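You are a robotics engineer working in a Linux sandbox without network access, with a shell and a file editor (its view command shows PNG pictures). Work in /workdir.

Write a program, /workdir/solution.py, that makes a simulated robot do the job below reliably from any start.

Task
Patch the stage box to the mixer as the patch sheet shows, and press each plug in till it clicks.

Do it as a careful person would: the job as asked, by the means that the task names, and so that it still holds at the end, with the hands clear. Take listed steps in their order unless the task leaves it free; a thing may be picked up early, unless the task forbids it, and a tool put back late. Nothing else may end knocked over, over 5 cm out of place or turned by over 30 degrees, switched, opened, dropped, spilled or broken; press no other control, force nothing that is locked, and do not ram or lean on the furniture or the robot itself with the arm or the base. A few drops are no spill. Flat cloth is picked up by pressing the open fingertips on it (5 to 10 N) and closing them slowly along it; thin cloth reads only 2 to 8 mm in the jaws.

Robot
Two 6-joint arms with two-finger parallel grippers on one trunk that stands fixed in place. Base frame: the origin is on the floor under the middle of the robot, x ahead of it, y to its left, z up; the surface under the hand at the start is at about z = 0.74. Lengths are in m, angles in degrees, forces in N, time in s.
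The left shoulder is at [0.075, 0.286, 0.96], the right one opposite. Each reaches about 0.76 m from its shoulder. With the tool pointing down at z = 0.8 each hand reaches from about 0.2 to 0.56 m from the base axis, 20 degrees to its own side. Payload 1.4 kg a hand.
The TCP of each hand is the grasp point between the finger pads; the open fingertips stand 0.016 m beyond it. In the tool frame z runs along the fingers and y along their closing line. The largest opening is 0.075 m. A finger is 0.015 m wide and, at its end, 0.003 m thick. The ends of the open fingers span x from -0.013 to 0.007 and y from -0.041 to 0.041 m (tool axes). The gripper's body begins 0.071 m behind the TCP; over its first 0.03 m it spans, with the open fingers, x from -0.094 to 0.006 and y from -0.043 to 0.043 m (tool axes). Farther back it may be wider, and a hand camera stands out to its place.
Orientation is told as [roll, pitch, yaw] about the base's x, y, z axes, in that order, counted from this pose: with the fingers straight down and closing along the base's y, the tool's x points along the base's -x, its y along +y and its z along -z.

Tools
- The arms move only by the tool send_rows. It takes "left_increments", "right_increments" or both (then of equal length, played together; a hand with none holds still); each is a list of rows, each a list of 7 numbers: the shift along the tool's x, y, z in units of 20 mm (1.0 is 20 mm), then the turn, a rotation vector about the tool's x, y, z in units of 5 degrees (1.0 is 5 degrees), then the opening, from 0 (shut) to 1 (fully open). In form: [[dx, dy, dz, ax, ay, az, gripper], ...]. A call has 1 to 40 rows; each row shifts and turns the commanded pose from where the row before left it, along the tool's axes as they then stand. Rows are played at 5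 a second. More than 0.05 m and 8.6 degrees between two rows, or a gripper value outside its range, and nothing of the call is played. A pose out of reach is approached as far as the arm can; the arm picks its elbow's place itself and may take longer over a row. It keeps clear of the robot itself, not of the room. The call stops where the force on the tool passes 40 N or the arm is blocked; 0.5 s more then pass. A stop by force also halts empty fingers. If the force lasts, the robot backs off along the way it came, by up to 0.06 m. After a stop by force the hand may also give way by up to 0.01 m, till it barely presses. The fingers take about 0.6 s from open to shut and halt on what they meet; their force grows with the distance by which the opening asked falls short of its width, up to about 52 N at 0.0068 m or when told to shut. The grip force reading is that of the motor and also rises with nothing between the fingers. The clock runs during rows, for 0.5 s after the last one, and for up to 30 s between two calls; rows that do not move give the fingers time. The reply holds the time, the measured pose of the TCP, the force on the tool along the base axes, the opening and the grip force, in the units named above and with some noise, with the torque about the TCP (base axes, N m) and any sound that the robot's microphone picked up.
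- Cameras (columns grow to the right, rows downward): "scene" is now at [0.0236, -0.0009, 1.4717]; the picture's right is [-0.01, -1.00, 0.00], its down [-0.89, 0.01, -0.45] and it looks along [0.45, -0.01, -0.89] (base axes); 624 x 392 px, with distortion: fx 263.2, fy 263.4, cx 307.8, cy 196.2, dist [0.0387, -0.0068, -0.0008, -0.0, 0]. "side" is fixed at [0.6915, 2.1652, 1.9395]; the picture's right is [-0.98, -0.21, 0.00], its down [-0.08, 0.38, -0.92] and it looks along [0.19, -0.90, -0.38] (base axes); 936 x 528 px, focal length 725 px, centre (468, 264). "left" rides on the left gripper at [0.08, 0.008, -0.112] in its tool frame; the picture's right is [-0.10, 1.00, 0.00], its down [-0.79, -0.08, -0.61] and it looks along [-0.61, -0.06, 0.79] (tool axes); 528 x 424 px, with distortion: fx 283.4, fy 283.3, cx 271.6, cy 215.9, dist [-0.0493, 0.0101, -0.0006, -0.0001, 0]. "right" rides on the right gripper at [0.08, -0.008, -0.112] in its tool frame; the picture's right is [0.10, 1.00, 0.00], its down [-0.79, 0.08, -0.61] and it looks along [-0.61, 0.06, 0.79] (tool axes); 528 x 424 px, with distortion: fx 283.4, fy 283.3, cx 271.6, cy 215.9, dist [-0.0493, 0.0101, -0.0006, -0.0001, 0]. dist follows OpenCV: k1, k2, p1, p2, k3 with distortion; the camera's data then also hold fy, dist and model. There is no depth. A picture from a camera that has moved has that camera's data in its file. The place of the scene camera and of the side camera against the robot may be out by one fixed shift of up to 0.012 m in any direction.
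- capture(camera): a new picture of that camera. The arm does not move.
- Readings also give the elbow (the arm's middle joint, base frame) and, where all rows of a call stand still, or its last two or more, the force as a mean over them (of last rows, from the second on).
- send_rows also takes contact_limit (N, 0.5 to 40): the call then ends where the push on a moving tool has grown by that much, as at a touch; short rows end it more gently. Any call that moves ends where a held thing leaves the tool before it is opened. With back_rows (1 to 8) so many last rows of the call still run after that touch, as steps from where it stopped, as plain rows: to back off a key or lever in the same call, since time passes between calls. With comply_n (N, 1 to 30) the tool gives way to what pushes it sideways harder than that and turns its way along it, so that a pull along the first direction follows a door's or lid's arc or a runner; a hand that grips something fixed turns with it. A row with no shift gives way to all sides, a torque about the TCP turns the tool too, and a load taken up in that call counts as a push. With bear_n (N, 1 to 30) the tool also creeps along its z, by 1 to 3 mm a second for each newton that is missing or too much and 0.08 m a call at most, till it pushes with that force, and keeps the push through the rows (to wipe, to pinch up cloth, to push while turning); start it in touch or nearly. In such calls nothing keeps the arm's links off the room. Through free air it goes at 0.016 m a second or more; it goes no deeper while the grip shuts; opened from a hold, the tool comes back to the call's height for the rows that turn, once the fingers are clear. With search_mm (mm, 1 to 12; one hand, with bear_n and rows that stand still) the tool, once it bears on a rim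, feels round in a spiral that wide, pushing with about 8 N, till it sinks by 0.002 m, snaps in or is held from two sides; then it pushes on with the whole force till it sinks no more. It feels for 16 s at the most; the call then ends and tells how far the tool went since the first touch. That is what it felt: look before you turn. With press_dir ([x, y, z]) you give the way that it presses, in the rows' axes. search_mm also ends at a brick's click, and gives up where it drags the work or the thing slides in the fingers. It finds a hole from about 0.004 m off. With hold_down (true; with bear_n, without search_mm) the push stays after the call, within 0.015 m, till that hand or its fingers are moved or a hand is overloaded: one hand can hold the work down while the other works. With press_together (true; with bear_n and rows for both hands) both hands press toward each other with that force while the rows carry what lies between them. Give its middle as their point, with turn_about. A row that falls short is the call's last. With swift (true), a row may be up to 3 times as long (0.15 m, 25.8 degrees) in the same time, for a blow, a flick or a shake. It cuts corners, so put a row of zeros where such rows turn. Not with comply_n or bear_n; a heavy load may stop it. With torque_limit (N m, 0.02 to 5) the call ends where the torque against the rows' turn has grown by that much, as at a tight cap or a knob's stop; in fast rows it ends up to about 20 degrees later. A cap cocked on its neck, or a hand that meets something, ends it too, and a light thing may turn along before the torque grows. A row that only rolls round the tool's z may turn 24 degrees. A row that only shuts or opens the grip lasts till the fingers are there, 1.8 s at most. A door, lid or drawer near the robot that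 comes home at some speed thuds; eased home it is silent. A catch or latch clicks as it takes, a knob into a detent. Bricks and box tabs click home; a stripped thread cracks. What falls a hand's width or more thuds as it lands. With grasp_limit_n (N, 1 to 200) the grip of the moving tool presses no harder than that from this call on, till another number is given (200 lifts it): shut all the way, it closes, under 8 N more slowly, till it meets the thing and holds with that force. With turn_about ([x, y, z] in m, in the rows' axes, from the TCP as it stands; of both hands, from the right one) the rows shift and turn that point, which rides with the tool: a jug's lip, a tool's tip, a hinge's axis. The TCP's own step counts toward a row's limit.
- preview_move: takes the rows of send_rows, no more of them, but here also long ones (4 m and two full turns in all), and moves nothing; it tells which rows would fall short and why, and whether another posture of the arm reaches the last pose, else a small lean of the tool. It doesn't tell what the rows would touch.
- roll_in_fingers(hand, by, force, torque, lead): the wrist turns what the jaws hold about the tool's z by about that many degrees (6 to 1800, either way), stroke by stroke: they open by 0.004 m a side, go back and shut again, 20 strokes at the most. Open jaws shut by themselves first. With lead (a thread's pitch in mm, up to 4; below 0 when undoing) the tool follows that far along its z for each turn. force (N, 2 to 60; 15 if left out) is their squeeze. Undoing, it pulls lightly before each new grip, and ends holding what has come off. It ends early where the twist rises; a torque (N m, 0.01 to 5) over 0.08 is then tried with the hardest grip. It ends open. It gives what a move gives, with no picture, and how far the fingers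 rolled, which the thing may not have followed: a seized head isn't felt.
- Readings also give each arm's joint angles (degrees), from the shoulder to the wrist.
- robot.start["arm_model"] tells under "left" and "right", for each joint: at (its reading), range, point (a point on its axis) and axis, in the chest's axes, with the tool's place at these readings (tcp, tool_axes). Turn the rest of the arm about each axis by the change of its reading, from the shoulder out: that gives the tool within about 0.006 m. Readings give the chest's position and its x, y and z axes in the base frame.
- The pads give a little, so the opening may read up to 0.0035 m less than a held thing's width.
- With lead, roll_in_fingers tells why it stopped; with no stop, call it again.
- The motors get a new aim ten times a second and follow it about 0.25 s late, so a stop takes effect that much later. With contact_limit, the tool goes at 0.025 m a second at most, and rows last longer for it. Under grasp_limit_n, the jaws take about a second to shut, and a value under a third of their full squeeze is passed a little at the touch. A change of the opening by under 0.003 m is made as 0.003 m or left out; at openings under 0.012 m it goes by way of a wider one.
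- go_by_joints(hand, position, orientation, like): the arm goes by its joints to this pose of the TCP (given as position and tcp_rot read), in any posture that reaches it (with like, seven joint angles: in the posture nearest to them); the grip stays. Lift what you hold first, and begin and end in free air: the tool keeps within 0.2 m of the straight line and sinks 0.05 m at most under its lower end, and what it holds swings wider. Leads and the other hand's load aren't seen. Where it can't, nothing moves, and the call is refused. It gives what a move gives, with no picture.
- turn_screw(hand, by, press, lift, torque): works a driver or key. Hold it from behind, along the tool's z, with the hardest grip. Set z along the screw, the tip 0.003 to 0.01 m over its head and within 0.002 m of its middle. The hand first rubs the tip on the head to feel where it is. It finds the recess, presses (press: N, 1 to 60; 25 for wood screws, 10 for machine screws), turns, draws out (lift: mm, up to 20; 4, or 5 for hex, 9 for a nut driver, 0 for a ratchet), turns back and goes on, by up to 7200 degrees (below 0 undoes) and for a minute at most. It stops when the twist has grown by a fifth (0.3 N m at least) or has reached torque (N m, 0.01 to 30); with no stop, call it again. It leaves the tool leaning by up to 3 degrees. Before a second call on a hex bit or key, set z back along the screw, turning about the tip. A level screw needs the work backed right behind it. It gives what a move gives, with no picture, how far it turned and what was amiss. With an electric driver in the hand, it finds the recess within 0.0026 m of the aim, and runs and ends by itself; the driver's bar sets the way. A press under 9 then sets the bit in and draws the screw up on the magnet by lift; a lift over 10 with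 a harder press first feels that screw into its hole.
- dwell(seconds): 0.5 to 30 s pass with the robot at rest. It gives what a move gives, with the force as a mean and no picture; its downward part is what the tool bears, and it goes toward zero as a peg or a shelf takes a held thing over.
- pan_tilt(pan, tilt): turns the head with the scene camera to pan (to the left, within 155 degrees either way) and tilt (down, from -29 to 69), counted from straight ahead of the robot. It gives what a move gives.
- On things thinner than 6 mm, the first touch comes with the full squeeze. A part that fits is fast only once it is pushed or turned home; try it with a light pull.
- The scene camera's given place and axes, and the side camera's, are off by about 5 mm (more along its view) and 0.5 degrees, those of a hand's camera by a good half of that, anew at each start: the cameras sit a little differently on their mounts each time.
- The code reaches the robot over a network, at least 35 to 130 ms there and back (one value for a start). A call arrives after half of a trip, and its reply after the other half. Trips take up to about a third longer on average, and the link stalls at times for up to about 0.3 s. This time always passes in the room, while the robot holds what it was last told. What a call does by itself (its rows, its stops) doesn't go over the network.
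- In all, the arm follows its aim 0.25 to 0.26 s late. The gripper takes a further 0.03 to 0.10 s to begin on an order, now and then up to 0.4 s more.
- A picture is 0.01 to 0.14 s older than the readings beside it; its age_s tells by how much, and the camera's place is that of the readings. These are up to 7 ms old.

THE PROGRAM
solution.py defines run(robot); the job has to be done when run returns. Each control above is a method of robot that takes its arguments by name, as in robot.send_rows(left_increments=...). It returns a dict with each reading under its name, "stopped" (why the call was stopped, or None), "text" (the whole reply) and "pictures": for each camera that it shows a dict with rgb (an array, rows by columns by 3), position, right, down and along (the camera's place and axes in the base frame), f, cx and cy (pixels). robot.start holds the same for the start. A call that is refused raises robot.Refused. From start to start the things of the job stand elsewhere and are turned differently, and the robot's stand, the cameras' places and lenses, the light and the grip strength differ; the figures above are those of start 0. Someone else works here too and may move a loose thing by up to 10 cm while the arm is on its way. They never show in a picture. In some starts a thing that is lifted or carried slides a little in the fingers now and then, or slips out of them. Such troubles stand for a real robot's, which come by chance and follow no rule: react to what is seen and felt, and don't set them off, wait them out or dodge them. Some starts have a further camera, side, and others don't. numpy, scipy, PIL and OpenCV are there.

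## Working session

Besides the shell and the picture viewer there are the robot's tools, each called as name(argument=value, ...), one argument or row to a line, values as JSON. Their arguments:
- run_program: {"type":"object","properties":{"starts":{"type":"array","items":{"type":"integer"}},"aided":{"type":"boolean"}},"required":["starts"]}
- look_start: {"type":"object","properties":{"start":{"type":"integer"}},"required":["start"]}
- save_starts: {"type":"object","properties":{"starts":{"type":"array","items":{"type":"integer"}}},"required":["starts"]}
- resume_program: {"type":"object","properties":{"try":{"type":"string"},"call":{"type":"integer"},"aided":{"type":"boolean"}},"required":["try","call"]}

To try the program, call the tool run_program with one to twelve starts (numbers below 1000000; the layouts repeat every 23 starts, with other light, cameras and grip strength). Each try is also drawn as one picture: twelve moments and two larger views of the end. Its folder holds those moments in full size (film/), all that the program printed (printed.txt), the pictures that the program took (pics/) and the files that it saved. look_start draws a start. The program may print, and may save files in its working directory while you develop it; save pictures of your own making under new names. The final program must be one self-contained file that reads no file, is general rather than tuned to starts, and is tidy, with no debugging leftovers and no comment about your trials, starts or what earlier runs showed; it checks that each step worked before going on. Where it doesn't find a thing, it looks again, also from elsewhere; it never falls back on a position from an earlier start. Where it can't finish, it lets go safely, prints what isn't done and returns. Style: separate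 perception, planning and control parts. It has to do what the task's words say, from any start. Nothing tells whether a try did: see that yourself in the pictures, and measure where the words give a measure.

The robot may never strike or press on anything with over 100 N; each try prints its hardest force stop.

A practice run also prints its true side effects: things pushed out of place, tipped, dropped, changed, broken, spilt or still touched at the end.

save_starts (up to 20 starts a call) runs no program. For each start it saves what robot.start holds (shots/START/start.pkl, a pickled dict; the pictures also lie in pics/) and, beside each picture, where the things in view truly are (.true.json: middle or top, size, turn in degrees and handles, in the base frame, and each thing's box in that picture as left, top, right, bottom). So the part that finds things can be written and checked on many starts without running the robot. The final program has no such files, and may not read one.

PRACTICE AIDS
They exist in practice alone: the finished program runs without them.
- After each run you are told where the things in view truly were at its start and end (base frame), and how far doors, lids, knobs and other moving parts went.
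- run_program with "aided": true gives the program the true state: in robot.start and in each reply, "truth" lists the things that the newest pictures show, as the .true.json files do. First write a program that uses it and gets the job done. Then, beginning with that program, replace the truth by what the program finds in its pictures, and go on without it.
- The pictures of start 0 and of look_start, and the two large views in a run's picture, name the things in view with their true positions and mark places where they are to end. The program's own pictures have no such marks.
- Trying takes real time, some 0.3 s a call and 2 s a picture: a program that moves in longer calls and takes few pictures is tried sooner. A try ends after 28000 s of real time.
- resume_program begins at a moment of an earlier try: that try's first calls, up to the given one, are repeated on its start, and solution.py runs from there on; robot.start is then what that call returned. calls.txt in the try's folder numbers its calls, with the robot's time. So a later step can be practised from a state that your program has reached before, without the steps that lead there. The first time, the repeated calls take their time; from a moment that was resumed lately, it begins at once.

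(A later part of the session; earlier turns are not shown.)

```bash
cd /workdir && cat src/70_control.py && cat dev/hooks.py && cat build.py
```

```text
# ======================================================================================================================
# Control
# ======================================================================================================================

ROW_UNITS = np.r_[[20 * MM] * 3, [5 * DEG] * 3]
JOINT_FRICTION = np.array([0.16, 0.3, 0.14, 0.18, 0.22, 0.16]) * DEG
PLUG_WIDTHS = (15 * MM, 22 * MM)


class Arms:
    """Moves the arms and takes their pictures. Joints and poses are the true ones, as far as the calibration knows.

    The robot takes steps from its last commanded pose, so that pose (the aim) is kept track of. Each joint's aim leads
    its goal by what friction will hold it back. A lag is the shift and the turn by which a tool was last held off its way.
    """

    def __init__(self, robot, calibration):
        self.robot, self.calibration, self.reading = robot, calibration, robot.start
        self.aims = {hand: self._read_pose(hand) for hand in HANDS}
        self.leads = {hand: np.zeros(6) for hand in HANDS}
        self.grips = {hand: FULL_OPENING for hand in HANDS}
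        self.lags = {hand: np.zeros((2, 3)) for hand in HANDS}
        self.clicked = self.popped = False

    def _read_pose(self, hand):
        return frame(tool_rotation(*self.reading[f"{hand}_tcp_rot"]), self.reading[f"{hand}_position"])

    def _read_joints(self, hand):
        return solve_joints(hand, self._read_pose(hand))[0]

    def joints(self, hand):
        return self.calibration.true_joints(hand, self._read_joints(hand))

    def tool(self, hand):
        return forward(hand, self.joints(hand))

    def opening(self, hand):
        return max(self.reading[f"{hand}_gripper_width"], 0.0)

    def force(self, hand):
        return np.array(self.reading[f"{hand}_contact_force"])

    def holds_plug(self, hand):
        return self.grips[hand] == 0 and PLUG_WIDTHS[0] < self.opening(hand) < PLUG_WIDTHS[1]

    def heard(self, *sounds):
        lines = [line for line in self.reading["text"].splitlines() if line.startswith("heard")]
        return any(sound in line for line in lines for sound in sounds)

    def overview(self):
        return Picture(self.robot.capture(camera="scene")["pictures"]["scene"])

    def picture(self, hand):
        """A picture by a hand, with the camera, the grippers and the panels where the calibration puts them."""
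        picture, other = Picture(self.robot.capture(camera=hand)["pictures"][hand]), OTHER[hand]
        picture.hand, picture.read = hand, solve_joints(hand, picture.pose @ inverse(CAMERA_MOUNT[hand]))[0]
        picture.tool = forward(hand, self.calibration.true_joints(hand, picture.read))
        picture.pose, picture.panels = picture.tool @ self.calibration.mount(hand), self.calibration.panels()
        picture.grippers = [(hand, picture.tool, self.opening(hand)), (other, self.tool(other), self.opening(other))]
        return picture

    def _send(self, hand, aims, **options):
        """Leads the aim through some poses and rests on the last. Returns whether the call ran to its end."""
        poses = [self.aims[hand]]
        for aim in aims:
            distance, angle = separation(poses[-1], aim)
            poses += list(straight_path(poses[-1], aim, 1 + int(max(distance / 0.048, angle / (8.3 * DEG)))))
        steps = step_between(np.array(poses), np.array(poses[1:] + poses[-1:]))
        rows = [[*map(float, step / ROW_UNITS), self.grips[hand] / FULL_OPENING] for step in steps]
        try:
            self.reading = self.robot.send_rows(**{f"{hand}_increments": rows}, **options)
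        except self.robot.Refused as refusal:
            raise Trouble(f"the {hand} arm refused a move: {refusal}") from refusal
        self.aims[hand], self.popped = poses[-1], self.popped or self.heard("pop")
        self.clicked = self.heard("snap", "click") or self.clicked and not self.heard("pop")
        if self.reading["stopped"]:
            self._take_up_aim(hand)
        return not self.reading["stopped"]

    def _take_up_aim(self, hand):
        self.aims[hand] = forward(hand, self._read_joints(hand) + self.leads[hand])

    def grip(self, hand, opening):
        """Sets the fingers; 0 shuts them with their full force."""
        if opening != self.grips[hand]:
            self.grips[hand] = opening
            self._send(hand, [self.aims[hand]] * 2)

    def relax(self, hand):
        """Makes the pose at which the arm stands its aim, so that it no longer pulls or pushes."""
        with suppress(self.robot.Refused):
            self.reading = self.robot.go_by_joints(hand=hand, position=self.reading[f"{hand}_position"],
                                                   orientation=self.reading[f"{hand}_tcp_rot"],
                                                   like=self.reading[f"{hand}_joint angles"])
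        self._take_up_aim(hand)

    def follow(self, hand, path, pace=1.0, stride=30, leeway=15 * MM, **options):
        """Goes along closely spaced joint angles, checking after each stride of rows while a plug is held or they run low.
        Returns whether the arm got to their end; where it is held back by more than the leeway, it gives way."""
        read = np.vstack([self._read_joints(hand), self.calibration.read_joints(hand, path)])
        distance, angle = separation(*(forward(hand, part) for part in (read[:-1], read[1:])))
        progress = np.r_[0, np.cumsum(np.maximum(distance / 0.032, angle / (6 * DEG)))] / pace
        marks = np.linspace(0, progress[-1], int(progress[-1]) + 2)
        read = np.stack([np.interp(marks, progress, column) for column in read.T], 1)
        made_up = np.zeros((2, 3))
        while len(read) > 1:
            wary = (stride == 1 or any(map(self.holds_plug, HANDS))) | (forward(hand, read[1:])[:, 2, 3] < self.calibration.table() + 0.2)
            rows = min(np.searchsorted(np.cumsum(wary), stride) + 1, 30)
            part, read, aims = read[:rows + 1], read[rows:], [self.aims[hand]]
            for before, joints in zip(part, part[1:]):
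                self.leads[hand] = np.clip(self.leads[hand] + 3 * (joints - before), -JOINT_FRICTION, JOINT_FRICTION)
                aims.append(forward(hand, joints + self.leads[hand]))
            if not self._send(hand, aims[1:], **options):
                return False
            goal = forward(hand, part[-1])
            miss = step_between(goal, self._read_pose(hand))
            self.lags[hand] = made_up + miss.reshape(2, 3) @ goal[:3, :3].T
            if np.linalg.norm(self.lags[hand][0]) > leeway:
                self._send(hand, aims[-2:-5:-1])
                self.relax(hand)
                return False
            self.aims[hand] = aims[-1] @ step_pose(0.35 * miss)
            made_up += 0.35 * (self.lags[hand] - made_up)
        return True

    def travel(self, hand, corners, stride):
        """Goes through joint angles; with a plug in the hand slowly, as its cord may catch. Returns whether it got there."""
        corners = [self.joints(hand), *corners]
        path = np.vstack([joint_line(a, b, DEG) for a, b in zip(corners, corners[1:])])
        return self.follow(hand, path, 0.7 if self.holds_plug(hand) else 1, stride, 18 * MM)

    def move(self, hand, goal, pace=0.5, **options):
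        """Takes the tool straight to a pose, or as far as it reaches. Returns whether it got there."""
        path, margins = solve_joints(hand, straight_path(self.tool(hand), goal, 20))
        reached = np.cumprod(margins > min(0, margins[0] - 0.2 * DEG)).astype(bool)
        return reached.any() and self.follow(hand, path[reached], pace, **options) and reached.all()

    def settle(self, hand, goal, tolerance, point=np.zeros(3), way=Z, tries=5):
        """Goes to a pose and corrects till a point of the tool is that near its place across the given way."""
        for _ in range(tries):
            if not self.move(hand, goal):
                raise Trouble(f"the {hand} hand did not get to its place")
            miss = apply(inverse(goal) @ self.tool(hand), point) - point
            if np.linalg.norm(np.cross(miss, way)) < tolerance and abs(miss @ way) < 2 * tolerance:
                break

    def push(self, hand, aim):
        """Leads the aim to joint angles, as read, that the arm is not expected to get to. Returns whether no stop came."""
        self.leads[hand] = np.zeros(6)
        aims = forward(hand, joint_line(solve_joints(hand, self.aims[hand])[0], aim, 1.5 * DEG))
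        return self._send(hand, aims[::-1 - len(aims) // 30][::-1])
import pickle, time, traceback
np.set_printoptions(precision=1,suppress=True,linewidth=220)
DEV={'n':0,'call':0,'fits':[],'truth':{},'pics':{},'depth':0}
CAP=2800
SC=np.r_[[1000]*3,[1/DEG]*3]
def desc(g):
    z=g[:3,2];b=np.arccos(-z[2])/DEG*(1 if g[2,0]<0 else -1);c=apply(g,CAMERA_MOUNT['left'][:3,3]*[1,0,1])
    return '%s%.0f b%.0f f%.0f'%('R' if holds_rear(g) else 'N',apply(g,8*MM*Z)[2]*1000,b,np.arctan2(z[1],z[0])/DEG)
LOG=[]
def say(*a):
    if not LOG: LOG.append(open('log.txt','w'))
    LOG[0].write(' '*DEV['depth']+' '.join(str(x) for x in a)+'\n');LOG[0].flush()
import builtins
def print(*a):
    say('!!',*a)
    if ' plug: ' not in str(a[0]) or 'Traceback' in str(a[0]): builtins.print(*a)
class TimeUp(BaseException): pass
class Spy:
    def __init__(s,r): s.r=r;s.start=r.start;s.Refused=r.Refused
    def capture(s,camera):
        r=s.r.capture(camera=camera);DEV['n']+=camera in HANDS;DEV['call']+=1
        for t in r.get('truth',[]): DEV['truth'][t['name']]=t
        return r
    def send_rows(s,**k):
        if DEV.get('preview') and len(list(k.values())[0])>4:
            t=s.r.preview_move(**{a:b for a,b in k.items() if 'incr' in a})['text'];DEV['call']+=1
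            if 'short' in t or DEV['preview']==1: say('PREVIEW',t[:600]);DEV['preview']=2
        r=s.r.send_rows(**k);DEV['call']+=1
        if r['clock']>CAP: raise TimeUp()
        h='left' if 'left_increments' in k else 'right'
        extra=[l for l in r['text'].split('\n') if l.strip() and not l.startswith(('left','right','chest','head','clock','stops so'))]
        F=np.array(r[h+'_contact_force'])
        if extra or r['stopped'] or len(k)>1 or np.linalg.norm(F)>18: say('#%d'%DEV['call'],h,{a:b for a,b in k.items() if 'incr' not in a and a!='press_dir'},'t%.0f'%r['clock'],'F',F,'w',r[h+'_gripper_width'],'STOP' if r['stopped'] else '',r['stopped'] or '',extra)
        return r
    def go_by_joints(s,**k):
        DEV['call']+=1
        try: r=s.r.go_by_joints(**k)
        except Exception as e: say('RELAX REFUSED',e);raise
        extra=[l for l in r['text'].split('\n') if l.strip() and not l.startswith(('left','right','chest','head','clock'))]
        d=(np.array(r[k['hand']+'_position'])-k['position'])*1000
        if any('heard' in l for l in extra) or r['stopped'] or abs(d).max()>12: say('RELAX',d,r['stopped'],extra)
        return r
    def __getattr__(s,n): return getattr(s.r,n)
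def wrap(cls,name,after=None,before=None):
    f=getattr(cls,name)
    def g(self,*a,**k):
        if before: say('>',name,before(self,*a,**k));DEV['depth']+=1
        try: r=f(self,*a,**k)
        finally:
            if before: DEV['depth']-=1
        if after:
            t=after(self,r,*a,**k)
            if t: say(name,t)
        return r
    setattr(cls,name,g)
def _pic(self,p,hand):
    p.n=DEV['n'];DEV['pics'][p.n]=dict(pose=p.pose,panels=p.panels,grippers=p.grippers,hand=hand,call=DEV['call'],read=p.read,focal=p.focal,centre=p.centre,distortion=p.distortion)
wrap(Arms,'picture',_pic)
_fp=fit_plug
def fit_plug(picture,colour,kind,prior,stiff,*a,**k):
    f=_fp(picture,colour,kind,prior,stiff,*a,**k)
    if kind and 'least_score' not in k:
        DEV['fits'].append(('plug',picture.n,picture.pose,colour,kind,f.pose,f.with_stripe,prior,stiff))
        say('pic%d %s fit'%(picture.n,picture.hand),colour,kind,'share %.2f n%.0f sc%.1f fr%.2f st%d'%(f.share,f.count,f.score,f.front,f.with_stripe),step_between(prior,f.pose)*SC,'' if f.good() else 'BAD')
    return f
_fps=find_plugs
def find_plugs(picture,colour,*a):
    r=_fps(picture,colour,*a)
    for f in r:
        DEV['fits'].append(('plug',picture.n,picture.pose,colour,f.kind() or 'female',f.pose,f.with_stripe,None,None));say(' found',colour,f.kind(),'fr%.2f s%.2f n%.0f sc%.1f st%d'%(f.front,f.share,f.count,f.score,f.with_stripe),f.pose[:3,3]*1000,f.pose[:3,2])
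    return r
def _scan(self,r,p,*a):
    o=[]
    for pl in r:
        t=DEV['truth'].get(str(pl));o.append('%s%s%s%s'%(pl.colour[0],pl.kind[0],(pl.middle()*1000).round().astype(int),'' if not t else 'e%.0f'%(1000*np.linalg.norm(pl.middle()-t['centre']))))
    return 'pic%d '%p.n+' '.join(o)
wrap(Job,'scan',_scan)
_fpa=track_panel
def track_panel(picture,name,pose,a,b):
    f=_fpa(picture,name,pose,a,b)
    if 1:
        DEV['fits'].append(('panel',picture.n,picture.pose,name,f.pose));say('pic%d'%picture.n,name,'share %.2f n%.0f/%.0f'%(f.share,f.count,f.expected),step_between(pose,f.pose)*SC)
    return f
for _n in ('pick','insert','hand_over','locate','put_down','pull_aside','recover','try_socket','tug','free_cord','drive_home','lift_clear','press_again'): wrap(Job,_n,before=lambda s,p,*a,**k:'%s call%d t%.0f cpu%.0f'%(p,DEV['call'],s.arms.reading['clock'],time.process_time()))
wrap(Job,'study_grasp',lambda s,r,p,*a,**k:'%s %s w%.1f'%(s.hand,desc(s.held),s.arms.opening(s.hand)*1000))
wrap(Job,'sight_socket',lambda s,r,p,*a,**k:'tip %s tilt %s F %s'%(r[1]*1000,step_between(r[0],p.pose)[3:]/DEG,s.arms.force(s.hand)))
wrap(GraspPlanner,'picks',lambda s,r,*a:['%.1f %s %s o%.0f'%(c,h,desc(g),o*1000) for c,h,g,o in r[:2]] or 'none')
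wrap(GraspPlanner,'next_hand_over',lambda s,r,g,held,*a:'%s at %s gap %.0f'%(desc(r[0]),(r[1][:3,3]*1000).round(),grasps_gap(g,held,r[0][None])[0]*1000))
wrap(GraspPlanner,'lowering',lambda s,r,h,held,now,l:'%s land %s'%([(forward(h,q)[:3,3]*1000).round() for q in r],apply(l,22*MM*Z)*1000))
wrap(Arms,'grip',lambda s,r,h,o:'w%.1f'%(s.opening(h)*1000) if o==0 and not s.holds_plug(h) else '')
wrap(Arms,'settle',lambda s,r,h,goal,*a,**k:'%s'%(step_between(goal,s.tool(h))*SC))
wrap(Arms,'follow',lambda s,r,h,path,*a,**k:('lag %s F %s'%(s.lags[h][0]*1000,s.force(h)) if np.linalg.norm(s.lags[h][0])>0.008 else '') if r else 'FAILED lag '+str(s.lags[h].ravel()*SC)+' %s miss %s goal %s q %s now %s'%(h,step_between(forward(h,path[-1]),s.tool(h))*SC,forward(h,path[-1])[:3,3]*1000,s.calibration.read_joints(h,path[-1])/DEG,s._read_joints(h)/DEG))
wrap(Job,'press',lambda s,r,p,socket,held,d,f:'%dN %s'%(f,step_between(socket,s.arms.tool(s.hand)@inverse(held))*SC))
def dump(job=None):
    pickle.dump({'fits':DEV['fits'],'pics':DEV['pics'],'panels':job and {n:job.calibration.panel(n) for n in job.calibration.place_of},'cal':job and job.calibration.__dict__|{'mount_fits':{}},'plugs':job and {str(p):p.pose for p in job.plugs}},open('log.pkl','wb'))

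for _n in ('find_panel_again','survey','calibrate','read_sheet','inspect','withdraw','give_way'): wrap(Job,_n,before=lambda s,*a,**k:'%s call%d t%.0f cpu%.0f'%(a,DEV['call'],s.arms.reading['clock'],time.process_time()))
wrap(Calibration,'add_sight',lambda s,r,hand,read,cam,name,fit,moved:'pic%d %s %s s%.2f %s %s'%(DEV['n'],hand,name,fit.share,fit.pose[:3,3]*1000,'NEW PLACE' if moved else ''))
wrap(Job,'look_into_sockets',lambda s,r,*a:{str(p):round(h*1000,1) for p,h in r.items()} or 'nothing')
_sis=sight_in_socket
def sight_in_socket(*a):
    r=_sis(*a)
    if r: say('   sight',r.offset*1000,stance_in_socket([r])[0][2,3]*1000,stance_in_socket([r])[1]*1000)
    return r
wrap(Job,'read_sheet',lambda s,r:[(str(p),p.index) for p in s.plugs])
wrap(Job,'__init__',lambda s,r,*a:DEV.update(job=s))
_run=run
def run(robot):
    try: _run(Spy(robot))
    except TimeUp: print('TIME UP')
    except Exception: print(traceback.format_exc())
    job=DEV['job']
    import resource
    print('SEATED',len(job.room.seated),*['%s%s%d'%(p.colour[0],p.kind[0].upper(),p.setbacks) for p in job.plugs if p.setbacks])
    dump(job)
import glob,sys
parts=[open(f).read() for f in sorted(glob.glob('/workdir/src/*.py'))]
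src=''.join(parts).rstrip()+'\n'
open('/workdir/lib.py','w').write(src)
extra=''.join('\n\n'+open(f).read() for f in sys.argv[1:] if f!='-')
if len(sys.argv)>1: open('/workdir/solution.py','w').write(src+extra)
```

```bash
cd /workdir && cat src/20_picture.py
```

```text
# ======================================================================================================================
# Perception: pictures and edge fitting
# ======================================================================================================================

GRAY = np.ones(3) / 3
HUES = {"red": (-20, 12), "orange": (12, 35), "yellow": (35, 75), "green": (85, 165), "blue": (195, 250)}
COLOUR_MIXES = {"red": (1.2, -0.8, -0.4), "orange": (1.1, -0.2, -0.9), "yellow": (0.6, 0.6, -1.2),
                "green": (-1, 2, -1), "blue": (-1.1, -0.5, 1.6)}


class Picture:
    """One camera picture. `pose` is the camera's, `grippers` lists hand, tool pose and opening of each hand, and `panels`
    has the pose of each panel that is known."""

    def __init__(self, data):
        self.rgb = np.asarray(data["rgb"])[..., :3]
        self.height, self.width = self.rgb.shape[:2]
        self.focal = np.array([data["f"], data.get("fy", data["f"])], float)
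        self.centre = np.array([data["cx"], data["cy"]], float)
        self.distortion = np.array(data.get("dist", np.zeros(5)), float)
        u, _, v = np.linalg.svd(np.c_[data["right"], data["down"], data["along"]])
        self.pose = frame(u @ v, data["position"])
        self.grippers, self.panels = [], {}
        light = (self.rgb.astype(np.float32) / 255) ** 2.2
        self.light = cv2.GaussianBlur(light / self._white(light), (0, 0), 0.6)
        self.tones = np.minimum(self.light, 1.2) ** 0.45
        self._shades = {}

    @staticmethod
    def _white(light):
        """The colour of white. Most of any view is grey or white, so the median hue of what is not burnt out tells it."""
        pixels = light[::4, ::4].reshape(-1, 3)
        top = pixels.max(1)
        usable = pixels[(top > 0.02) & (top < 0.93)]
        if len(usable) < 50:
            return np.ones(3, np.float32)
        cast = np.median(usable / usable.mean(1, keepdims=True), 0)
        return (cast * max(np.percentile(top / cast.max(), 90), 0.2)).astype(np.float32)

    def shade(self, colour):
        """An image of how far each pixel has a lead's colour, with its brightness, its darkest channel, and whether it
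        is on a cord of another colour. Blue cords are not told there, as the stage box is blue too."""
        if colour not in self._shades:
            hue, saturation, value = cv2.split(cv2.cvtColor(self.tones, cv2.COLOR_RGB2HSV))
            vivid = np.clip((saturation - 0.28) / 0.2, 0, 1) * np.clip((value - 0.1) / 0.08, 0, 1)
            low, high = HUES[colour]
            foreign = (vivid > 0.7) & ((hue - low + 6) % 360 > high - low + 12) & ((hue + 20) % 360 < 185)
            foreign = cv2.dilate(cv2.erode(foreign.astype(np.float32), np.ones((3, 3))), np.ones((7, 7)))
            self._shades[colour] = np.dstack([vivid * ((hue - low) % 360 < high - low), value, self.tones.min(2), foreign])
        return self._shades[colour]

    def under_cords(self, points, own_colour="blue"):
        return self.sample(self.project(points), self.shade(own_colour))[..., 3] > 0.5

    def shows(self, points, margin=1.0 * MM):
        """Which points are in view and not behind a gripper."""
        seen = self.inside(self.project(points), 3)
        for hand, tool, opening in self.grippers:
            back = inverse(tool)
            seen &= ~gripper_hides(hand, opening, apply(back, self.pose[:3, 3]), apply(back, points), margin)
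        return seen

    def off_ray(self, pixel, point):
        """How far a point is from the line of sight through a pixel."""
        return np.linalg.norm(np.cross(point - self.pose[:3, 3], self.rays([pixel])[0]))

    def project(self, points):
        """Pixels of points of the base frame; far outside the picture for those not in front of the lens."""
        local = (points - self.pose[:3, 3]) @ self.pose[:3, :3]
        depth = np.maximum(local[..., 2], 1e-6)
        x, y = np.clip(local[..., 0] / depth, -2, 2), np.clip(local[..., 1] / depth, -2, 2)
        k1, k2, p1, p2, k3 = self.distortion
        r2 = x * x + y * y
        gain = 1 + r2 * (k1 + r2 * (k2 + r2 * k3))
        pixels = np.stack([x * gain + 2 * p1 * x * y + p2 * (r2 + 2 * x * x),
                           y * gain + p1 * (r2 + 2 * y * y) + 2 * p2 * x * y], -1) * self.focal + self.centre
        return np.where(((local[..., 2] > 0.01) & (r2 < 2.5))[..., None], pixels, -1000.0)

    def rays(self, pixels):
        """Unit directions in the base frame through pixels (n x 2)."""
        matrix = np.array([[self.focal[0], 0, self.centre[0]], [0, self.focal[1], self.centre[1]], [0, 0, 1]])
        flat = cv2.undistortPoints(np.asarray(pixels, float).reshape(-1, 1, 2), matrix, self.distortion)[:, 0]
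        return unit(np.c_[flat, np.ones(len(flat))]) @ self.pose[:3, :3].T

    def on_level(self, pixels, height):
        """Where the rays through pixels meet a level plane."""
        rays, eye = self.rays(pixels), self.pose[:3, 3]
        return eye + rays * ((height - eye[2]) / np.minimum(rays[:, 2], -1e-3))[:, None]

    def inside(self, pixels, margin=1):
        return ((pixels[..., 0] >= margin) & (pixels[..., 0] <= self.width - 1 - margin)
                & (pixels[..., 1] >= margin) & (pixels[..., 1] <= self.height - 1 - margin))

    def sample(self, pixels, image=None, method=cv2.INTER_LINEAR):
        image = self.light if image is None else image
        flat = pixels.reshape(-1, 2).astype(np.float32)
        width = min(len(flat), 4096)
        padded = np.resize(flat, (-(-len(flat) // width), width, 2))
        values = cv2.remap(image, padded, None, method).reshape((-1,) + image.shape[2:])
        return values[:len(flat)].reshape(pixels.shape[:-1] + image.shape[2:])

    def flatten(self, pose, x_range, y_range, pitch, image=None):
        """The plane z = 0 of a pose as an image, x upward and y to the left, and the mask of what is in view."""
        x = np.arange(x_range[1], x_range[0], -pitch) - pitch / 2
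        y = np.arange(y_range[1], y_range[0], -pitch) - pitch / 2
        pixels = self.project(pose[:3, 3] + x[:, None, None] * pose[:3, 0] + y[None, :, None] * pose[:3, 1])
        return self.sample(pixels, image), self.inside(pixels)


class Edges:
    """Points on the edges of a model: their tangent, the way to the brighter side, the colour mix in which that side
    is brighter, a weight, and whether either side may be the brighter one."""

    def __init__(self):
        self.parts = []

    def add(self, points, tangent, brighter, mix=GRAY, weight=1.0, either=False):
        points = np.atleast_2d(points)
        columns = [np.broadcast_to(np.asarray(c, float), points.shape) for c in (points, tangent, brighter, mix)]
        self.parts.append(np.hstack(columns + [np.broadcast_to([weight, either], (len(points), 2))]))

    def add_line(self, a, b, spacing, brighter, **more):
        a, b = np.asarray(a, float), np.asarray(b, float)
        count = max(1, round(np.linalg.norm(b - a) / spacing))
        self.add(a + ((np.arange(count) + 0.5) / count)[:, None] * (b - a), unit(b - a), brighter, **more)

    def add_rectangle(self, middle, along, across, spacing, bright=True, **more):
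        """A rectangle of half sides `along` and `across`, brighter or darker than its surroundings."""
        for out, side in ((along, across), (-along, across), (across, along), (-across, along)):
            short = side - 1.0 * MM * unit(side)
            self.add_line(middle + out - short, middle + out + short, spacing, unit(out) * (-1 if bright else 1), **more)

    def add_circle(self, middle, radius, count, bright=True, **more):
        out = ring(np.arange(count) * 2 * np.pi / count)
        self.add(middle + radius * out, np.cross(Z, out), -out if bright else out, **more)

    def table(self):
        return np.vstack(self.parts)


def ring(angles):
    return np.stack([np.cos(angles), np.sin(angles), np.zeros_like(angles)], -1)


def find_edges(picture, pose, edges, reach):
    """Looks for each model edge along its normal in the picture.

    Returns the normals, how far along them (in pixels) the edges were found, and weights (0: not found).
    """
    points = apply(pose, edges[:, :3])
    pixels = picture.project(points)
    tangent = unit(picture.project(points + 1e-4 * edges[:, 3:6] @ pose[:3, :3].T) - pixels)
    normal = np.c_[tangent[:, 1], -tangent[:, 0]]
    brighter = picture.project(points + 1e-4 * edges[:, 6:9] @ pose[:3, :3].T) - pixels
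    normal *= np.where((brighter * normal).sum(1) < 0, -1, 1)[:, None]
    offsets = np.arange(-reach - 1.5, reach + 1.51, 0.5)
    line = pixels[:, None] + offsets[:, None] * normal[:, None]
    light = sum(picture.sample(line + k * tangent[:, None], method=cv2.INTER_CUBIC) for k in (-0.7, 0.7)) / 2
    profile = (light * edges[:, None, 9:12]).sum(-1)
    slope, offsets = profile[:, 2:] - profile[:, :-2], offsets[1:-1]
    slope = np.where(edges[:, 13:14] > 0, np.abs(slope), slope)
    contrast = slope / np.sqrt(np.maximum(light.max(-1)[:, 1:-1], 0) + 0.02)
    peak = (slope[:, 1:-1] >= slope[:, :-2]) & (slope[:, 1:-1] > slope[:, 2:])
    merit = peak * np.minimum(contrast[:, 1:-1], 0.25) * np.exp(-(offsets[1:-1] / reach) ** 2)
    rows, best = np.arange(len(edges)), merit.argmax(1) + 1
    before, at, after = (slope[rows, best + k] for k in (-1, 0, 1))
    found = offsets[best] + 0.25 * (before - after) / np.minimum(before - 2 * at + after, -1e-9)
    weight = np.clip((contrast[rows, best] - 0.02) / 0.08, 0, 1) * (merit.max(1) > 0)
    return normal, found, weight * edges[:, 12] * picture.inside(pixels, reach + 2)


class Fit:
    """A fitted pose, its information matrix (for a shift and a turn in its own axes), and how many of the model's
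    edges in view were found."""

    def __init__(self, pose, information, count, expected):
        self.pose, self.information, self.count, self.expected = pose, information, count, expected
        self.share = count / max(expected, 1)
        self.merit = count - 0.6 * (expected - count)

    def covariance(self):
        return np.linalg.inv(self.information + np.diag([1.0] * 3 + [0.1] * 3))


def fit_pose(picture, model, pose, stiffness, reaches, prior=None):
    """Fits the pose of a model to its edges in a picture.

    `model(pose)` gives the edges to look for. The pose is drawn toward `prior` (else toward where it starts) with the
    information matrix `stiffness`. Bright areas spread a little in a picture, which is fitted too.
    """
    prior = pose if prior is None else prior
    usual_spread = spread = 0.1
    for reach in reaches:
        edges = model(pose)
        if len(edges) < 12:
            return Fit(pose, np.zeros((6, 6)), 0.0, 0.0)
        normal, found, weight = find_edges(picture, pose, edges, reach)
        target = picture.project(apply(pose, edges[:, :3])) + found[:, None] * normal
        signed = 1.0 * (edges[:, 13] == 0)
        for _ in range(3):
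            points = apply(pose, edges[:, :3])
            pixels = picture.project(points + 1e-5 * np.r_[np.zeros((1, 3)), pose[:3, :3].T][:, None])
            error = ((pixels[0] - target) * normal).sum(1) - spread * signed
            slope = ((pixels[1:] - pixels[0]) * normal).sum(2).T / 1e-5
            jacobian = np.c_[slope, np.cross(edges[:, :3], slope), -signed]
            trust = weight / (1 + (error / (0.15 + 0.15 * reach)) ** 2) / 0.4 ** 2
            data = jacobian.T @ (jacobian * trust[:, None]) + np.diag([0] * 6 + [0.15 ** -2])
            pull = jacobian.T @ (error * trust) + np.r_[stiffness @ step_between(prior, pose),
                                                        (spread - usual_spread) * 0.15 ** -2]
            step = -np.linalg.solve(data + np.pad(stiffness, (0, 1)), pull)
            pose, spread = pose @ step_pose(step[:6]), spread + step[6]
    matched = edges[(weight > 0.2 * edges[:, 12]) & (np.abs(error) < 0.9), 12].sum()
    return Fit(pose, data[:6, :6] - np.outer(data[6, :6], data[6, :6]) / data[6, 6], matched, edges[:, 12].sum())


def springs(shifts, turns, about=np.eye(4)):
    """Information matrix of a pose known to within these shifts and turns along the axes of `about`, a frame given in
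    the pose's own frame."""
    back = about[:3, :3].T
    carry = np.zeros((6, 6))
    carry[:3, :3] = carry[3:, 3:] = back
    carry[:3, 3:] = back @ np.cross(np.eye(3), about[:3, 3]).T
    spreads = np.r_[np.broadcast_to(shifts, 3), np.broadcast_to(turns, 3)]
    return carry.T @ np.diag(spreads ** -2.0) @ carry


def finger_edges():
    """The outline of the fully open fingers as the hand's own camera sees it."""
    edges = Edges()
    for side in (-1, 1):
        end, tip, kink, shoulder, back, root = (np.array([
            (7, 1, 14.5), (7, 2.5, 16), (7, 7.5, -12.3), (7, 21.8, -46.5), (-18.6, 0, -1), (-45, 1.8, -30.4)
        ]) * MM + FULL_OPENING / 2 * Y) * (1, side, 1)
        edges.add(end, Y, Z, weight=3)
        for a, b, outward in ((tip, kink, 1), (kink, shoulder, 1), (back, root, -1)):
            edges.add_line(a + 0.1 * (b - a), b - 0.1 * (b - a), 3 * MM, outward * side * Y)
    return edges.table()


def fit_mount(hand, pictures):
    """Fits the camera's pose on its gripper to the open fingers, in the mean of some pictures."""
    mean = copy(pictures[0])
    mean.light, mean.pose = np.mean([picture.light for picture in pictures], 0), CAMERA_MOUNT[hand]
    edges, stiffness = finger_edges(), springs(5 * MM, 0.25 * DEG, mean.pose)
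    starts = mean.pose @ frame(position=box_corners(*[(-4 * MM, 4 * MM)] * 3)) @ inverse(mean.pose)
    return max((fit_pose(mean, lambda _: edges, start, stiffness, (12, 8, 5, 3, 2, 2), np.eye(4)) for start in starts),
               key=lambda fit: fit.count)
```

```bash
cd /workdir && cat src/35_plugs.py
```

```text
# ======================================================================================================================
# Perception: the plugs
# ======================================================================================================================
# A plug's frame lies on its axis where the nose meets the body: z toward the cord, the white stripe toward -x.

KINDS = ("female", "male")
PANEL_OF = {"female": "stage box", "male": "mixer"}
NOSE_LENGTH, NOSE_RADIUS = {"female": 11 * MM, "male": 13.9 * MM}, {"female": 8.9 * MM, "male": 7.9 * MM}
HOME_DEPTH = {"female": 9.9 * MM, "male": 11.8 * MM}
PLUG_RADIUS, BAND_RADIUS, BOOT_RADII = 9.9 * MM, 10.15 * MM, (9.6 * MM, 4.4 * MM)
BAND, TAIL = (22.85 * MM, 40.65 * MM), 57.2 * MM
STRIPE, STRIPE_HALF_WIDTH, STRIPE_RADIUS = (3.2 * MM, 37.8 * MM), 1.7 * MM, 10.05 * MM
AT_BAND = shift(z=np.mean(BAND))
SILVER, RAISED = 0.4, 1.6 * MM
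SIDES = np.arange(36) * 10 * DEG


def in_view(picture, points, margin=1.0 * MM):
    return picture.shows(points, margin) & ~behind_panels(picture.panels, picture.pose[:3, 3], points, -3 * MM)


def plug_edges(picture, pose, colour, kind, with_stripe, with_nose=True):
    """The edges of a plug that the picture should show."""
    eye = apply(inverse(pose), picture.pose[:3, 3])
    bearing, distance = np.arctan2(eye[1], eye[0]), max(np.hypot(*eye[:2]), 0.02)
    edges, mix, silver = Edges(), COLOUR_MIXES[colour], kind == "male"
    tip = -NOSE_LENGTH[kind]

    def outline(ends, radii, count, sign, **more):
        taper = (radii[0] - radii[1]) / (ends[1] - ends[0])
        cosine = (radii[0] - taper * (eye[2] - ends[0])) / distance
        for out in ring(bearing + np.arccos(cosine) * np.array([-1, 1])) if abs(cosine) < 0.6 else ():
            if not (with_stripe and out[0] < -0.85 and radii[1] >= PLUG_RADIUS):
                a, b = (radius * out + z * Z for radius, z in zip(radii, ends))
                edges.add(a + np.linspace(0.15, 0.85, count)[:, None] * (b - a), unit(b - a), sign * out, **more)

    def arc(z, radius, angles, way, **more):
        edges.add(radius * ring(angles) + z * Z, np.cross(Z, ring(angles)), way * Z, **more)

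    plain = dict(either=True, weight=0.3 if silver else 0.6)
    outline((tip, 0), [NOSE_RADIUS[kind]] * 2, 4, 1, **plain)
    outline((0, BAND[0]), [PLUG_RADIUS] * 2, 8, 1, **plain)
    outline(BAND, [BAND_RADIUS] * 2, 7, -1, mix=mix)
    outline((BAND[1], TAIL), BOOT_RADII, 4, 1, weight=0.6)
    near = bearing + np.linspace(-1.1, 1.1, 11)
    bare = near[np.cos(near) > -0.85] if with_stripe else near
    arc(BAND[0], BAND_RADIUS, bare, 1, mix=mix)
    arc(BAND[1], BAND_RADIUS - 0.7 * MM, bare, -1, mix=mix)
    arc(tip, NOSE_RADIUS[kind] - 0.5 * MM, near + np.pi * (eye[2] < tip), -1, **plain)
    if silver and eye[2] < tip - 0.5 * distance:
        arc(tip, NOSE_RADIUS[kind] - 0.5 * MM, near, -1, **plain)
    if abs(eye[2] - TAIL) < 0.35 * distance:
        arc(TAIL, BOOT_RADII[1], bearing + np.array([-0.25, 0, 0.25]), 1, mix=mix, weight=0.6)
    frontal = np.clip(-2.5 * np.cos(bearing) - 0.5, 0, 1)
    for z, way in zip(STRIPE, (1, -1)) if with_stripe and frontal else ():
        edges.add(z * Z - STRIPE_RADIUS * X, Y, way * Z, mix=np.eye(3)[np.argmin(mix)], weight=4 * frontal)
        edges.add(np.linspace(STRIPE[0] + 2 * MM, STRIPE[1] - 2 * MM, 15)[:, None] * Z - STRIPE_RADIUS * X
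                  + way * STRIPE_HALF_WIDTH * Y, Z, -way * Y, weight=frontal)
    table = edges.table()
    points = apply(pose, table[:, :3])
    return table[in_view(picture, points) & ~picture.under_cords(points, colour) & (with_nose | (table[:, 2] > 0))]


class Likeness:
    """How much a picture looks like a plug of some colour at each of many poses. It is sampled on a grid that is laid
    round the plug's near side, so the plug's roll does not matter."""

    ALONG = np.array([-9, -4, 6, 11, 16, 20, 25.5, 28.5, 31.5, 34.5, 37, 44.5, 48.5, 52.5, 61, 66]) * MM
    ACROSS = np.r_[-13, np.arange(-9, 9.1, 1.2), 13] * MM
    NOSE, BODY, BAND, BOOT, CORD = slice(0, 2), slice(2, 6), slice(6, 11), slice(11, 14), slice(14, 16)

    def __init__(self, picture, poses, colour, unhidden=False):
        axis, origin = poses[:, :3, 2], poses[:, :3, 3]
        sight = picture.pose[:3, 3] - origin
        side = unit(np.cross(axis, sight))
        near = np.cross(side, axis)
        radius = np.interp(self.ALONG, (-2 * MM, 0, BAND[1], TAIL, 0.06), (8 * MM, 0.01, 0.01, 4 * MM, 2 * MM))
        bulge = np.sqrt(np.maximum(radius[:, None] ** 2 - self.ACROSS ** 2, 0))
        grid = np.stack(np.broadcast_arrays(self.ALONG[:, None], self.ACROSS, bulge), -1)
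        points = origin[:, None] + grid.reshape(-1, 3) @ np.stack([axis, side, near], 1)
        self.shown = np.ones(bulge.shape, bool) if unhidden else in_view(picture, points[0]).reshape(bulge.shape)
        values = picture.sample(picture.project(points), picture.shade(colour)).reshape((-1,) + bulge.shape + (4,))
        coloured, bright, pale, covered = np.moveaxis(values, -1, 0)
        inner, core, outer = np.abs(self.ACROSS) < 8 * MM, np.abs(self.ACROSS) < 3.5 * MM, np.abs(self.ACROSS) > 0.012

        level = np.maximum(self._mean(bright, self.BAND, inner, 0.5), 0.12)
        ridge = (pale[:, :, 3:-3] - 0.5 * (pale[:, :, 1:-5] + pale[:, :, 5:-1])) / level[:, None, None]
        weights = self.shown[:, 3:-3] * np.array([0] * 2 + [1] * 4 + [1.5] * 5 + [0] * 5)[:, None]
        stripe = ((np.minimum(ridge, 0.6) * weights).sum(1) / np.maximum(weights.sum(0), 5)).max(1)

        front = np.where((self.shown & inner)[:6], bright[:, :6], np.nan).reshape(len(poses), -1)
        shown = np.isfinite(front[0]).sum()
        self.front = np.sort(front)[:, int(0.4 * shown)] / np.sqrt(level) * (1 if shown >= 20 else np.nan)
        self.band = self._mean(coloured, self.BAND, inner)
        cord = np.minimum(self._mean(coloured, self.CORD, core, 0.3) * 2, 1)
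        self.score = (np.minimum(self.band, 0.5) * 2 + self.band - self._mean(coloured, self.BAND, outer)
                      - 2 * self._mean(coloured, self.BODY, inner) - 2 * self._mean(coloured, self.BOOT, core)
                      + np.clip(1.4 - 2 * self._mean(bright * (1 - 0.7 * covered), self.BOOT, core, 0.4 * level) / level, -1, 0.7)
                      + 0.7 * cord + 1.5 * stripe)
        self.rough_score = self.score + 0.3 * cord - 1.2 * stripe

    def _mean(self, values, rows, columns, otherwise=0.0):
        shown = self.shown[rows] & columns
        return values[:, rows][:, shown].mean(1) if shown.sum() >= 3 else np.zeros(len(values)) + otherwise


def refine_likeness(picture, colour, prior, stiffness, rounds=4, count=300):
    """Searches round a pose, as far as its information matrix allows, for the best likeness to a plug."""
    random = np.random.default_rng(0)
    root = np.linalg.cholesky(np.linalg.inv(stiffness))
    centre, shape = np.zeros(6), 1.3 * np.eye(6)
    for _ in range(rounds):
        draws = np.vstack([centre, centre + random.normal(size=(count, 6)) @ shape.T])
        steps = draws @ root.T
        pivoted = np.c_[steps[:, :3] + np.cross(steps[:, 3:], AT_BAND[:3, 3]), steps[:, 3:] * (1, 1, 0)]
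        poses = prior @ AT_BAND @ step_pose(pivoted) @ inverse(AT_BAND)
        score = Likeness(picture, poses, colour).score - 0.02 * (draws ** 2).sum(1)
        best = np.argsort(-score)[:count // 15]
        centre, shape = draws[best[0]], np.linalg.cholesky(0.7 * np.cov(draws[best].T) + 0.05 * shape @ shape.T)
    return poses[best]


def find_stripe(picture, pose, colour):
    """Goes round the near side of a plug's band for a pale gap in its colour; a glint, unlike the stripe, leaves the
    colour in the light. Returns the pose rolled to have its stripe there, and how clear the gap is, from 0 to 1."""
    eye = apply(inverse(pose), picture.pose[:3, 3])
    angles = np.arctan2(eye[1], eye[0]) + np.arange(-72, 73, 3) * DEG
    points = apply(pose, (BAND_RADIUS * ring(angles) + np.linspace(25, 36, 6)[:, None, None] * MM * Z).reshape(-1, 3))
    shown = in_view(picture, points, 0.5 * MM).reshape(6, -1, 1)
    light = (picture.sample(picture.project(points)).reshape(6, -1, 3) * shown).sum(0) / np.maximum(shown.sum(0), 1)
    mix, shown = np.array(COLOUR_MIXES[colour]), shown.sum((0, 2)) >= 2
    amount, apart = light @ mix / mix.clip(0).sum(), (angles - angles[:, None]) / DEG
    gap, *flanks = (shown & (np.abs(apart - middle) < width) for middle, width in ((0, 10), (-27, 8), (27, 8)))
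    palest, brightest = (gap * light.min(1)).max(1), (np.any(flanks, 0) * light.max(1)).max(1)
    clearness = (gap.sum(1) >= 6) * np.clip(10 * palest / (brightest + 0.004) - 1, 0, 1)
    for values in (amount, amount / (light.max(1) + 0.004)):
        inside, *beside = (part @ values / np.maximum(part.sum(1), 1) for part in [gap] + flanks)
        beside = np.sort(np.where([flank.sum(1) >= 3 for flank in flanks], beside, np.max(beside, 0)), 0)
        clearness = np.minimum(clearness, 1 - np.clip(inside / np.maximum(beside.mean(0), 1e-4), 0, 1))
    clearness *= (beside[1] > 0.25) * np.clip(beside[0] / np.maximum(beside[1], 0.01) + 0.6, 0, 1)
    best = np.convolve(clearness, np.ones(3), "same").argmax()
    return pose @ frame(turn((angles[best] - np.pi) * Z)), clearness[best]


class PlugFit(Fit):
    """A plug's fit, with whether and how clearly its stripe shows, its likeness score, and how bright its front is."""

    def __init__(self, fit, likeness, with_stripe=False, clearness=0.0):
        self.__dict__.update(fit.__dict__, with_stripe=with_stripe, clearness=clearness)
        self.score, self.band, self.front = likeness.score[0], likeness.band[0], likeness.front[0]

    def kind(self):
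        return None if np.isnan(self.front) else KINDS[int(self.front > SILVER)]

    def good(self):
        """Whether the fit bears out a plug that was expected there."""
        if self.count <= 15:
            return self.count > 9 and self.share > 0.8
        return (self.share > 0.62 and self.score > 2.0 or self.share > 0.75 and self.band > 0.3
                or self.share > 0.7 and self.count > 32 or self.share > 0.88 and self.count > 19)

    def convincing(self, least_score):
        """Whether the fit shows a plug where none was expected."""
        return self.count > 36 and (self.share > 0.72 and self.score > least_score
                                    or self.share > 0.6 and self.band > 0.93 and self.score > least_score - 0.3)


def fit_plug(picture, colour, kind, prior, stiffness, with_nose=True, least_score=-np.inf):
    """Fits a plug near a pose with the given information matrix. Its kind may be None, for not known."""
    starts = refine_likeness(picture, colour, prior, stiffness)
    likeness = Likeness(picture, starts[:1], colour)
    if likeness.score[0] < least_score:
        return PlugFit(Fit(prior, np.zeros((6, 6)), 0.0, 0.0), likeness)
    kind = kind or KINDS[int(likeness.front[0] > SILVER)]

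    def attempt(pose, with_stripe, reaches):
        roll = step_between(prior, pose)[5]
        anchor = prior @ frame(turn(roll * Z)) if roll ** 2 * stiffness[5, 5] > 4 else prior
        fit = fit_pose(picture, lambda at: plug_edges(picture, at, colour, kind, with_stripe, with_nose), pose,
                       stiffness, reaches, anchor)
        step = step_between(anchor, fit.pose)
        return fit.merit - 0.3 * step @ stiffness @ step, fit, with_stripe

    def attempts(poses, reaches):
        for pose in poses:
            rolled, clearness = find_stripe(picture, pose, colour)
            striped = [attempt(rolled, True, reaches)] if clearness > 0.4 else []
            yield from striped
            if clearness < 0.75 or striped[0][1].share < 0.8:
                yield attempt(unrolled(pose, prior), False, reaches)

    def best(options):
        return max(options, key=lambda option: option[0])

    chosen = best(attempts([starts[0], starts[4], prior], (6, 4, 3, 2, 2)))
    if chosen[1].share < 0.9:
        sight = unit(apply(chosen[1].pose, AT_BAND[:3, 3]) - picture.pose[:3, 3])
        chosen = best([chosen, *attempts(frame(position=np.outer((-10, -5, 5, 10), sight * MM)) @ chosen[1].pose, (4, 3, 2, 2))])
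    _, fit, with_stripe = chosen
    rolled, clearness = find_stripe(picture, fit.pose, colour)
    if clearness < 0.3 if with_stripe else clearness > 0.55:
        _, fit, with_stripe = attempt(unrolled(fit.pose, prior) if with_stripe else rolled, not with_stripe, (3, 2, 2))
    return PlugFit(fit, Likeness(picture, fit.pose[None], colour), with_stripe, clearness)


def stripe_evidence(picture, fit, colour):
    """How well the picture agrees with the stripe being on each side of a fitted plug. A stripe that is faint or seen at
    a slant may be a glint."""
    outward, eye = -ring(SIDES), unit(apply(inverse(fit.pose @ AT_BAND), picture.pose[:3, 3]))
    points = apply(fit.pose, (STRIPE_RADIUS * outward[:, None] + np.linspace(*STRIPE, 6)[:, None] * Z).reshape(-1, 3))
    shown = (in_view(picture, points) & ~picture.under_cords(points, colour)).reshape(len(SIDES), -1).mean(1)
    shown *= np.clip((outward @ unit(eye * (1, 1, 0)) - 0.2) / 0.25, 0, 1)
    weight = fit.with_stripe * (1e4 if fit.clearness > 0.7 and outward[0] @ eye > 0.55 else 10)
    return 1 - 0.97 * shown ** 2 + weight * np.exp(15 * (np.cos(SIDES) - 1))


# A plug as one picture shows it in its socket: how far its band is from home, and that offset's information matrix.
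Sight = namedtuple("Sight", "offset information")


def home_pose(socket, kind):
    return socket @ shift(z=NOSE_LENGTH[kind] - HOME_DEPTH[kind])


def sight_in_socket(picture, colour, kind, socket):
    """Fits a plug that should be home in a socket; None if it is not seen. Its distance from the eye is not trusted."""
    home, stiffness, band = home_pose(socket, kind), springs((0.7 * MM, 0.7 * MM, 5 * MM), 4 * DEG), AT_BAND[:3, 3]
    fit = fit_plug(picture, colour, kind, home, stiffness, with_nose=False)
    if not (fit.good() or fit.share > 0.55 and fit.count > 20):
        return None
    carry, ray = np.c_[np.eye(3), np.cross(band, np.eye(3))], unit(apply(inverse(home), picture.pose[:3, 3]) - band)
    covariance = (4 * carry @ np.linalg.inv(fit.information + stiffness) @ carry.T
                  + (0.4 * MM / fit.share ** 2) ** 2 * (np.eye(3) + 100 * np.outer(ray, ray)))
    return Sight(apply(inverse(home) @ fit.pose, band) - band, np.linalg.inv(covariance))


def stance_in_socket(sights):
    """The pose, counted from home, of a plug that may be raised and lean a little; and the spread of its height."""
    covariance = np.linalg.inv(np.diag([(2.2 * MM) ** -2] * 2 + [0]) + sum(sight.information for sight in sights))
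    offset = covariance @ sum(sight.information @ sight.offset for sight in sights)
    return frame(turn(np.cross(Z, offset) / np.mean(BAND)), offset * Z), np.sqrt(covariance[2, 2])


def surely_home(sights):
    stance, spread = stance_in_socket(sights)
    return stance[2, 3] + 3 * spread < 2 * RAISED


def unrolled(pose, like):
    """A plug's pose, rolled about its axis to be as near as may be to another."""
    turned = pose[:3, :3].T @ like[:3, :3]
    return pose @ frame(turn(np.arctan2(turned[1, 0] - turned[0, 1], turned[0, 0] + turned[1, 1]) * Z))


def lying_poses(point, headings, slopes=0.0):
    """Poses of a plug with its band at a point and its stripe upward; the cord leaves toward each heading."""
    return frame(turn_about(Z, headings) @ turn_about(Y, np.pi / 2 - np.asarray(slopes)), point) @ inverse(AT_BAND)


def band_spots(picture, colour, height, count=40):
    """Pixels at which a patch of the colour is about as large as a plug's band would be at that height."""
    mask = picture.shade(colour)[..., 0]
    rows, columns = np.mgrid[0:picture.height:8, 0:picture.width:8]
    points = picture.on_level(np.c_[columns.ravel(), rows.ravel()], height)
    sizes = picture.focal[0] * 2 * PLUG_RADIUS / ((points - picture.pose[:3, 3]) @ picture.pose[:3, 2])
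    sizes = cv2.resize(sizes.reshape(rows.shape).astype(np.float32), mask.shape[::-1])
    merit = np.zeros_like(mask)
    for size in 13 * 1.4 ** np.arange(5):
        patch = cv2.GaussianBlur(mask, (0, 0), 0.3 * size) - cv2.GaussianBlur(mask, (0, 0), 0.9 * size)
        merit = np.where(np.abs(np.log(np.maximum(sizes, 1) / size)) < 0.18, patch, merit)
    spots = []
    while len(spots) < count:
        _, value, _, spot = cv2.minMaxLoc(merit)
        if value < 0.11:
            break
        cv2.circle(merit, spot, round(0.8 * float(sizes[spot[::-1]])), 0, -1)
        spots.append(spot)
    return spots


def guess_poses(picture, colour, spot, height, slopes):
    """Likely poses of a plug whose band shows at a pixel and is at about that height, as (likeness, pose), best first."""
    headings, slopes, offsets = (a.ravel() for a in np.meshgrid(np.arange(0, 360, 15) * DEG, np.multiply(slopes, DEG),
                                                                (-4 * MM, 0, 4 * MM), indexing="ij"))
    poses = lying_poses(picture.on_level([spot], height + 6 * MM)[0], headings, slopes)
    side = unit(np.cross(poses[:, :3, 2], -picture.rays([spot])[0]))
    poses[:, :3, 3] += offsets[:, None] * side - 7 * MM * np.cross(side, poses[:, :3, 2])
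    scores = Likeness(picture, poses, colour, unhidden=True).rough_score
    rivals = np.where(np.cos(headings - headings[:, None]) > np.cos(35 * DEG), scores, -np.inf).max(1)
    return [(scores[k], poses[k]) for k in np.argsort(-scores) if scores[k] >= rivals[k]]


def fit_at_spot(picture, colour, kind, spot, table, least_score):
    """The fit of a plug whose band shows at a pixel, or None. It may lie on the table, or else lean or hang higher up."""
    lying = springs((2.5 * MM, 4 * MM, 4 * MM), (10 * DEG, 4 * DEG, 1.0), AT_BAND)
    guess = guess_poses(picture, colour, spot, table + PLUG_RADIUS, [0])[0][1]
    fit = fit_plug(picture, colour, kind, guess, lying, least_score=least_score - 0.1)
    best, bar = (fit, fit.merit + 12) if fit.convincing(least_score) else (None, -np.inf)
    if best and best.share > 0.85:
        return best

    def leeway(pose):
        return springs((4 * MM, 4 * MM, 0.012), 17 * DEG, frame(pose[:3, :3].T @ facing(picture.rays([spot])[0]), AT_BAND[:3, 3]))

    def edges(pose):
        return plug_edges(picture, pose, colour, kind or "female", False)

    trials = [(score, fit_pose(picture, edges, guess, leeway(guess), (6, 4, 3, 2))) for height in (0.03, 0.055, 0.08, 0.105)
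              for score, guess in guess_poses(picture, colour, spot, table + height, (-35, 0, 35, 70))[:4] if score > least_score - 0.5]
    for score, trial in sorted(trials, key=lambda pair: -pair[0] - pair[1].count / 8)[:4]:
        if trial.count > 18 and not (best and best.share > 0.85):
            fit = fit_plug(picture, colour, kind, trial.pose, leeway(trial.pose), least_score=least_score)
            if fit.convincing(least_score) and fit.merit > bar and apply(fit.pose, AT_BAND[:3, 3])[2] > table:
                best, bar = fit, fit.merit
    return best


def find_plugs(picture, colour, kind, table, worth_trying, least_score):
    """The fits of all plugs of a colour (and kind, or None) that show at spots of a picture which are worth trying."""
    scores = {spot: guess_poses(picture, colour, spot, table + 0.03, (-30, 0, 40))[0][0]
              for spot in band_spots(picture, colour, table + 0.025) if worth_trying(spot)}
    found = []
    for spot in sorted(scores, key=scores.get, reverse=True)[:8]:
        if scores[spot] > 1.5 and all(picture.off_ray(spot, apply(fit.pose, AT_BAND[:3, 3])) > 0.012 for fit in found):
            fit = fit_at_spot(picture, colour, kind, spot, table, least_score)
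            if fit and worth_trying(picture.project(apply(fit.pose, AT_BAND[:3, 3]))):
                found += [fit] if all(separation(fit.pose, known.pose)[0] > 0.015 for known in found) else []
    return found


def crossing_shift(point, ray, lines):
    """The shift along a line of sight that takes a point to where earlier lines (point, ray) cross it; None if none does."""
    pulls, weights = [], []
    for other_point, other_ray in lines:
        offset, slant = np.cross(other_point - point, other_ray), np.cross(ray, other_ray)
        along = np.clip(offset @ slant / (slant @ slant + 1e-4), -0.04, 0.04)
        if np.linalg.norm(offset - along * slant) < 7 * MM:
            pulls.append(offset @ slant)
            weights.append(slant @ slant)
    return sum(pulls) / (sum(weights) + 0.04) * ray if pulls else None


def cord_points(picture, table):
    """Points low over the table at which a picture from afar shows something thin and coloured."""
    chroma = np.ptp(picture.tones, axis=2)
    ridges = cv2.morphologyEx(chroma, cv2.MORPH_TOPHAT, np.ones((11, 11)))
    rows, columns = np.nonzero(cv2.dilate(ridges, np.ones((3, 3)))[::3, ::3] > 0.1)
    return picture.on_level(3 * np.c_[columns, rows], table + 0.02) if len(rows) else np.zeros((0, 3))
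```

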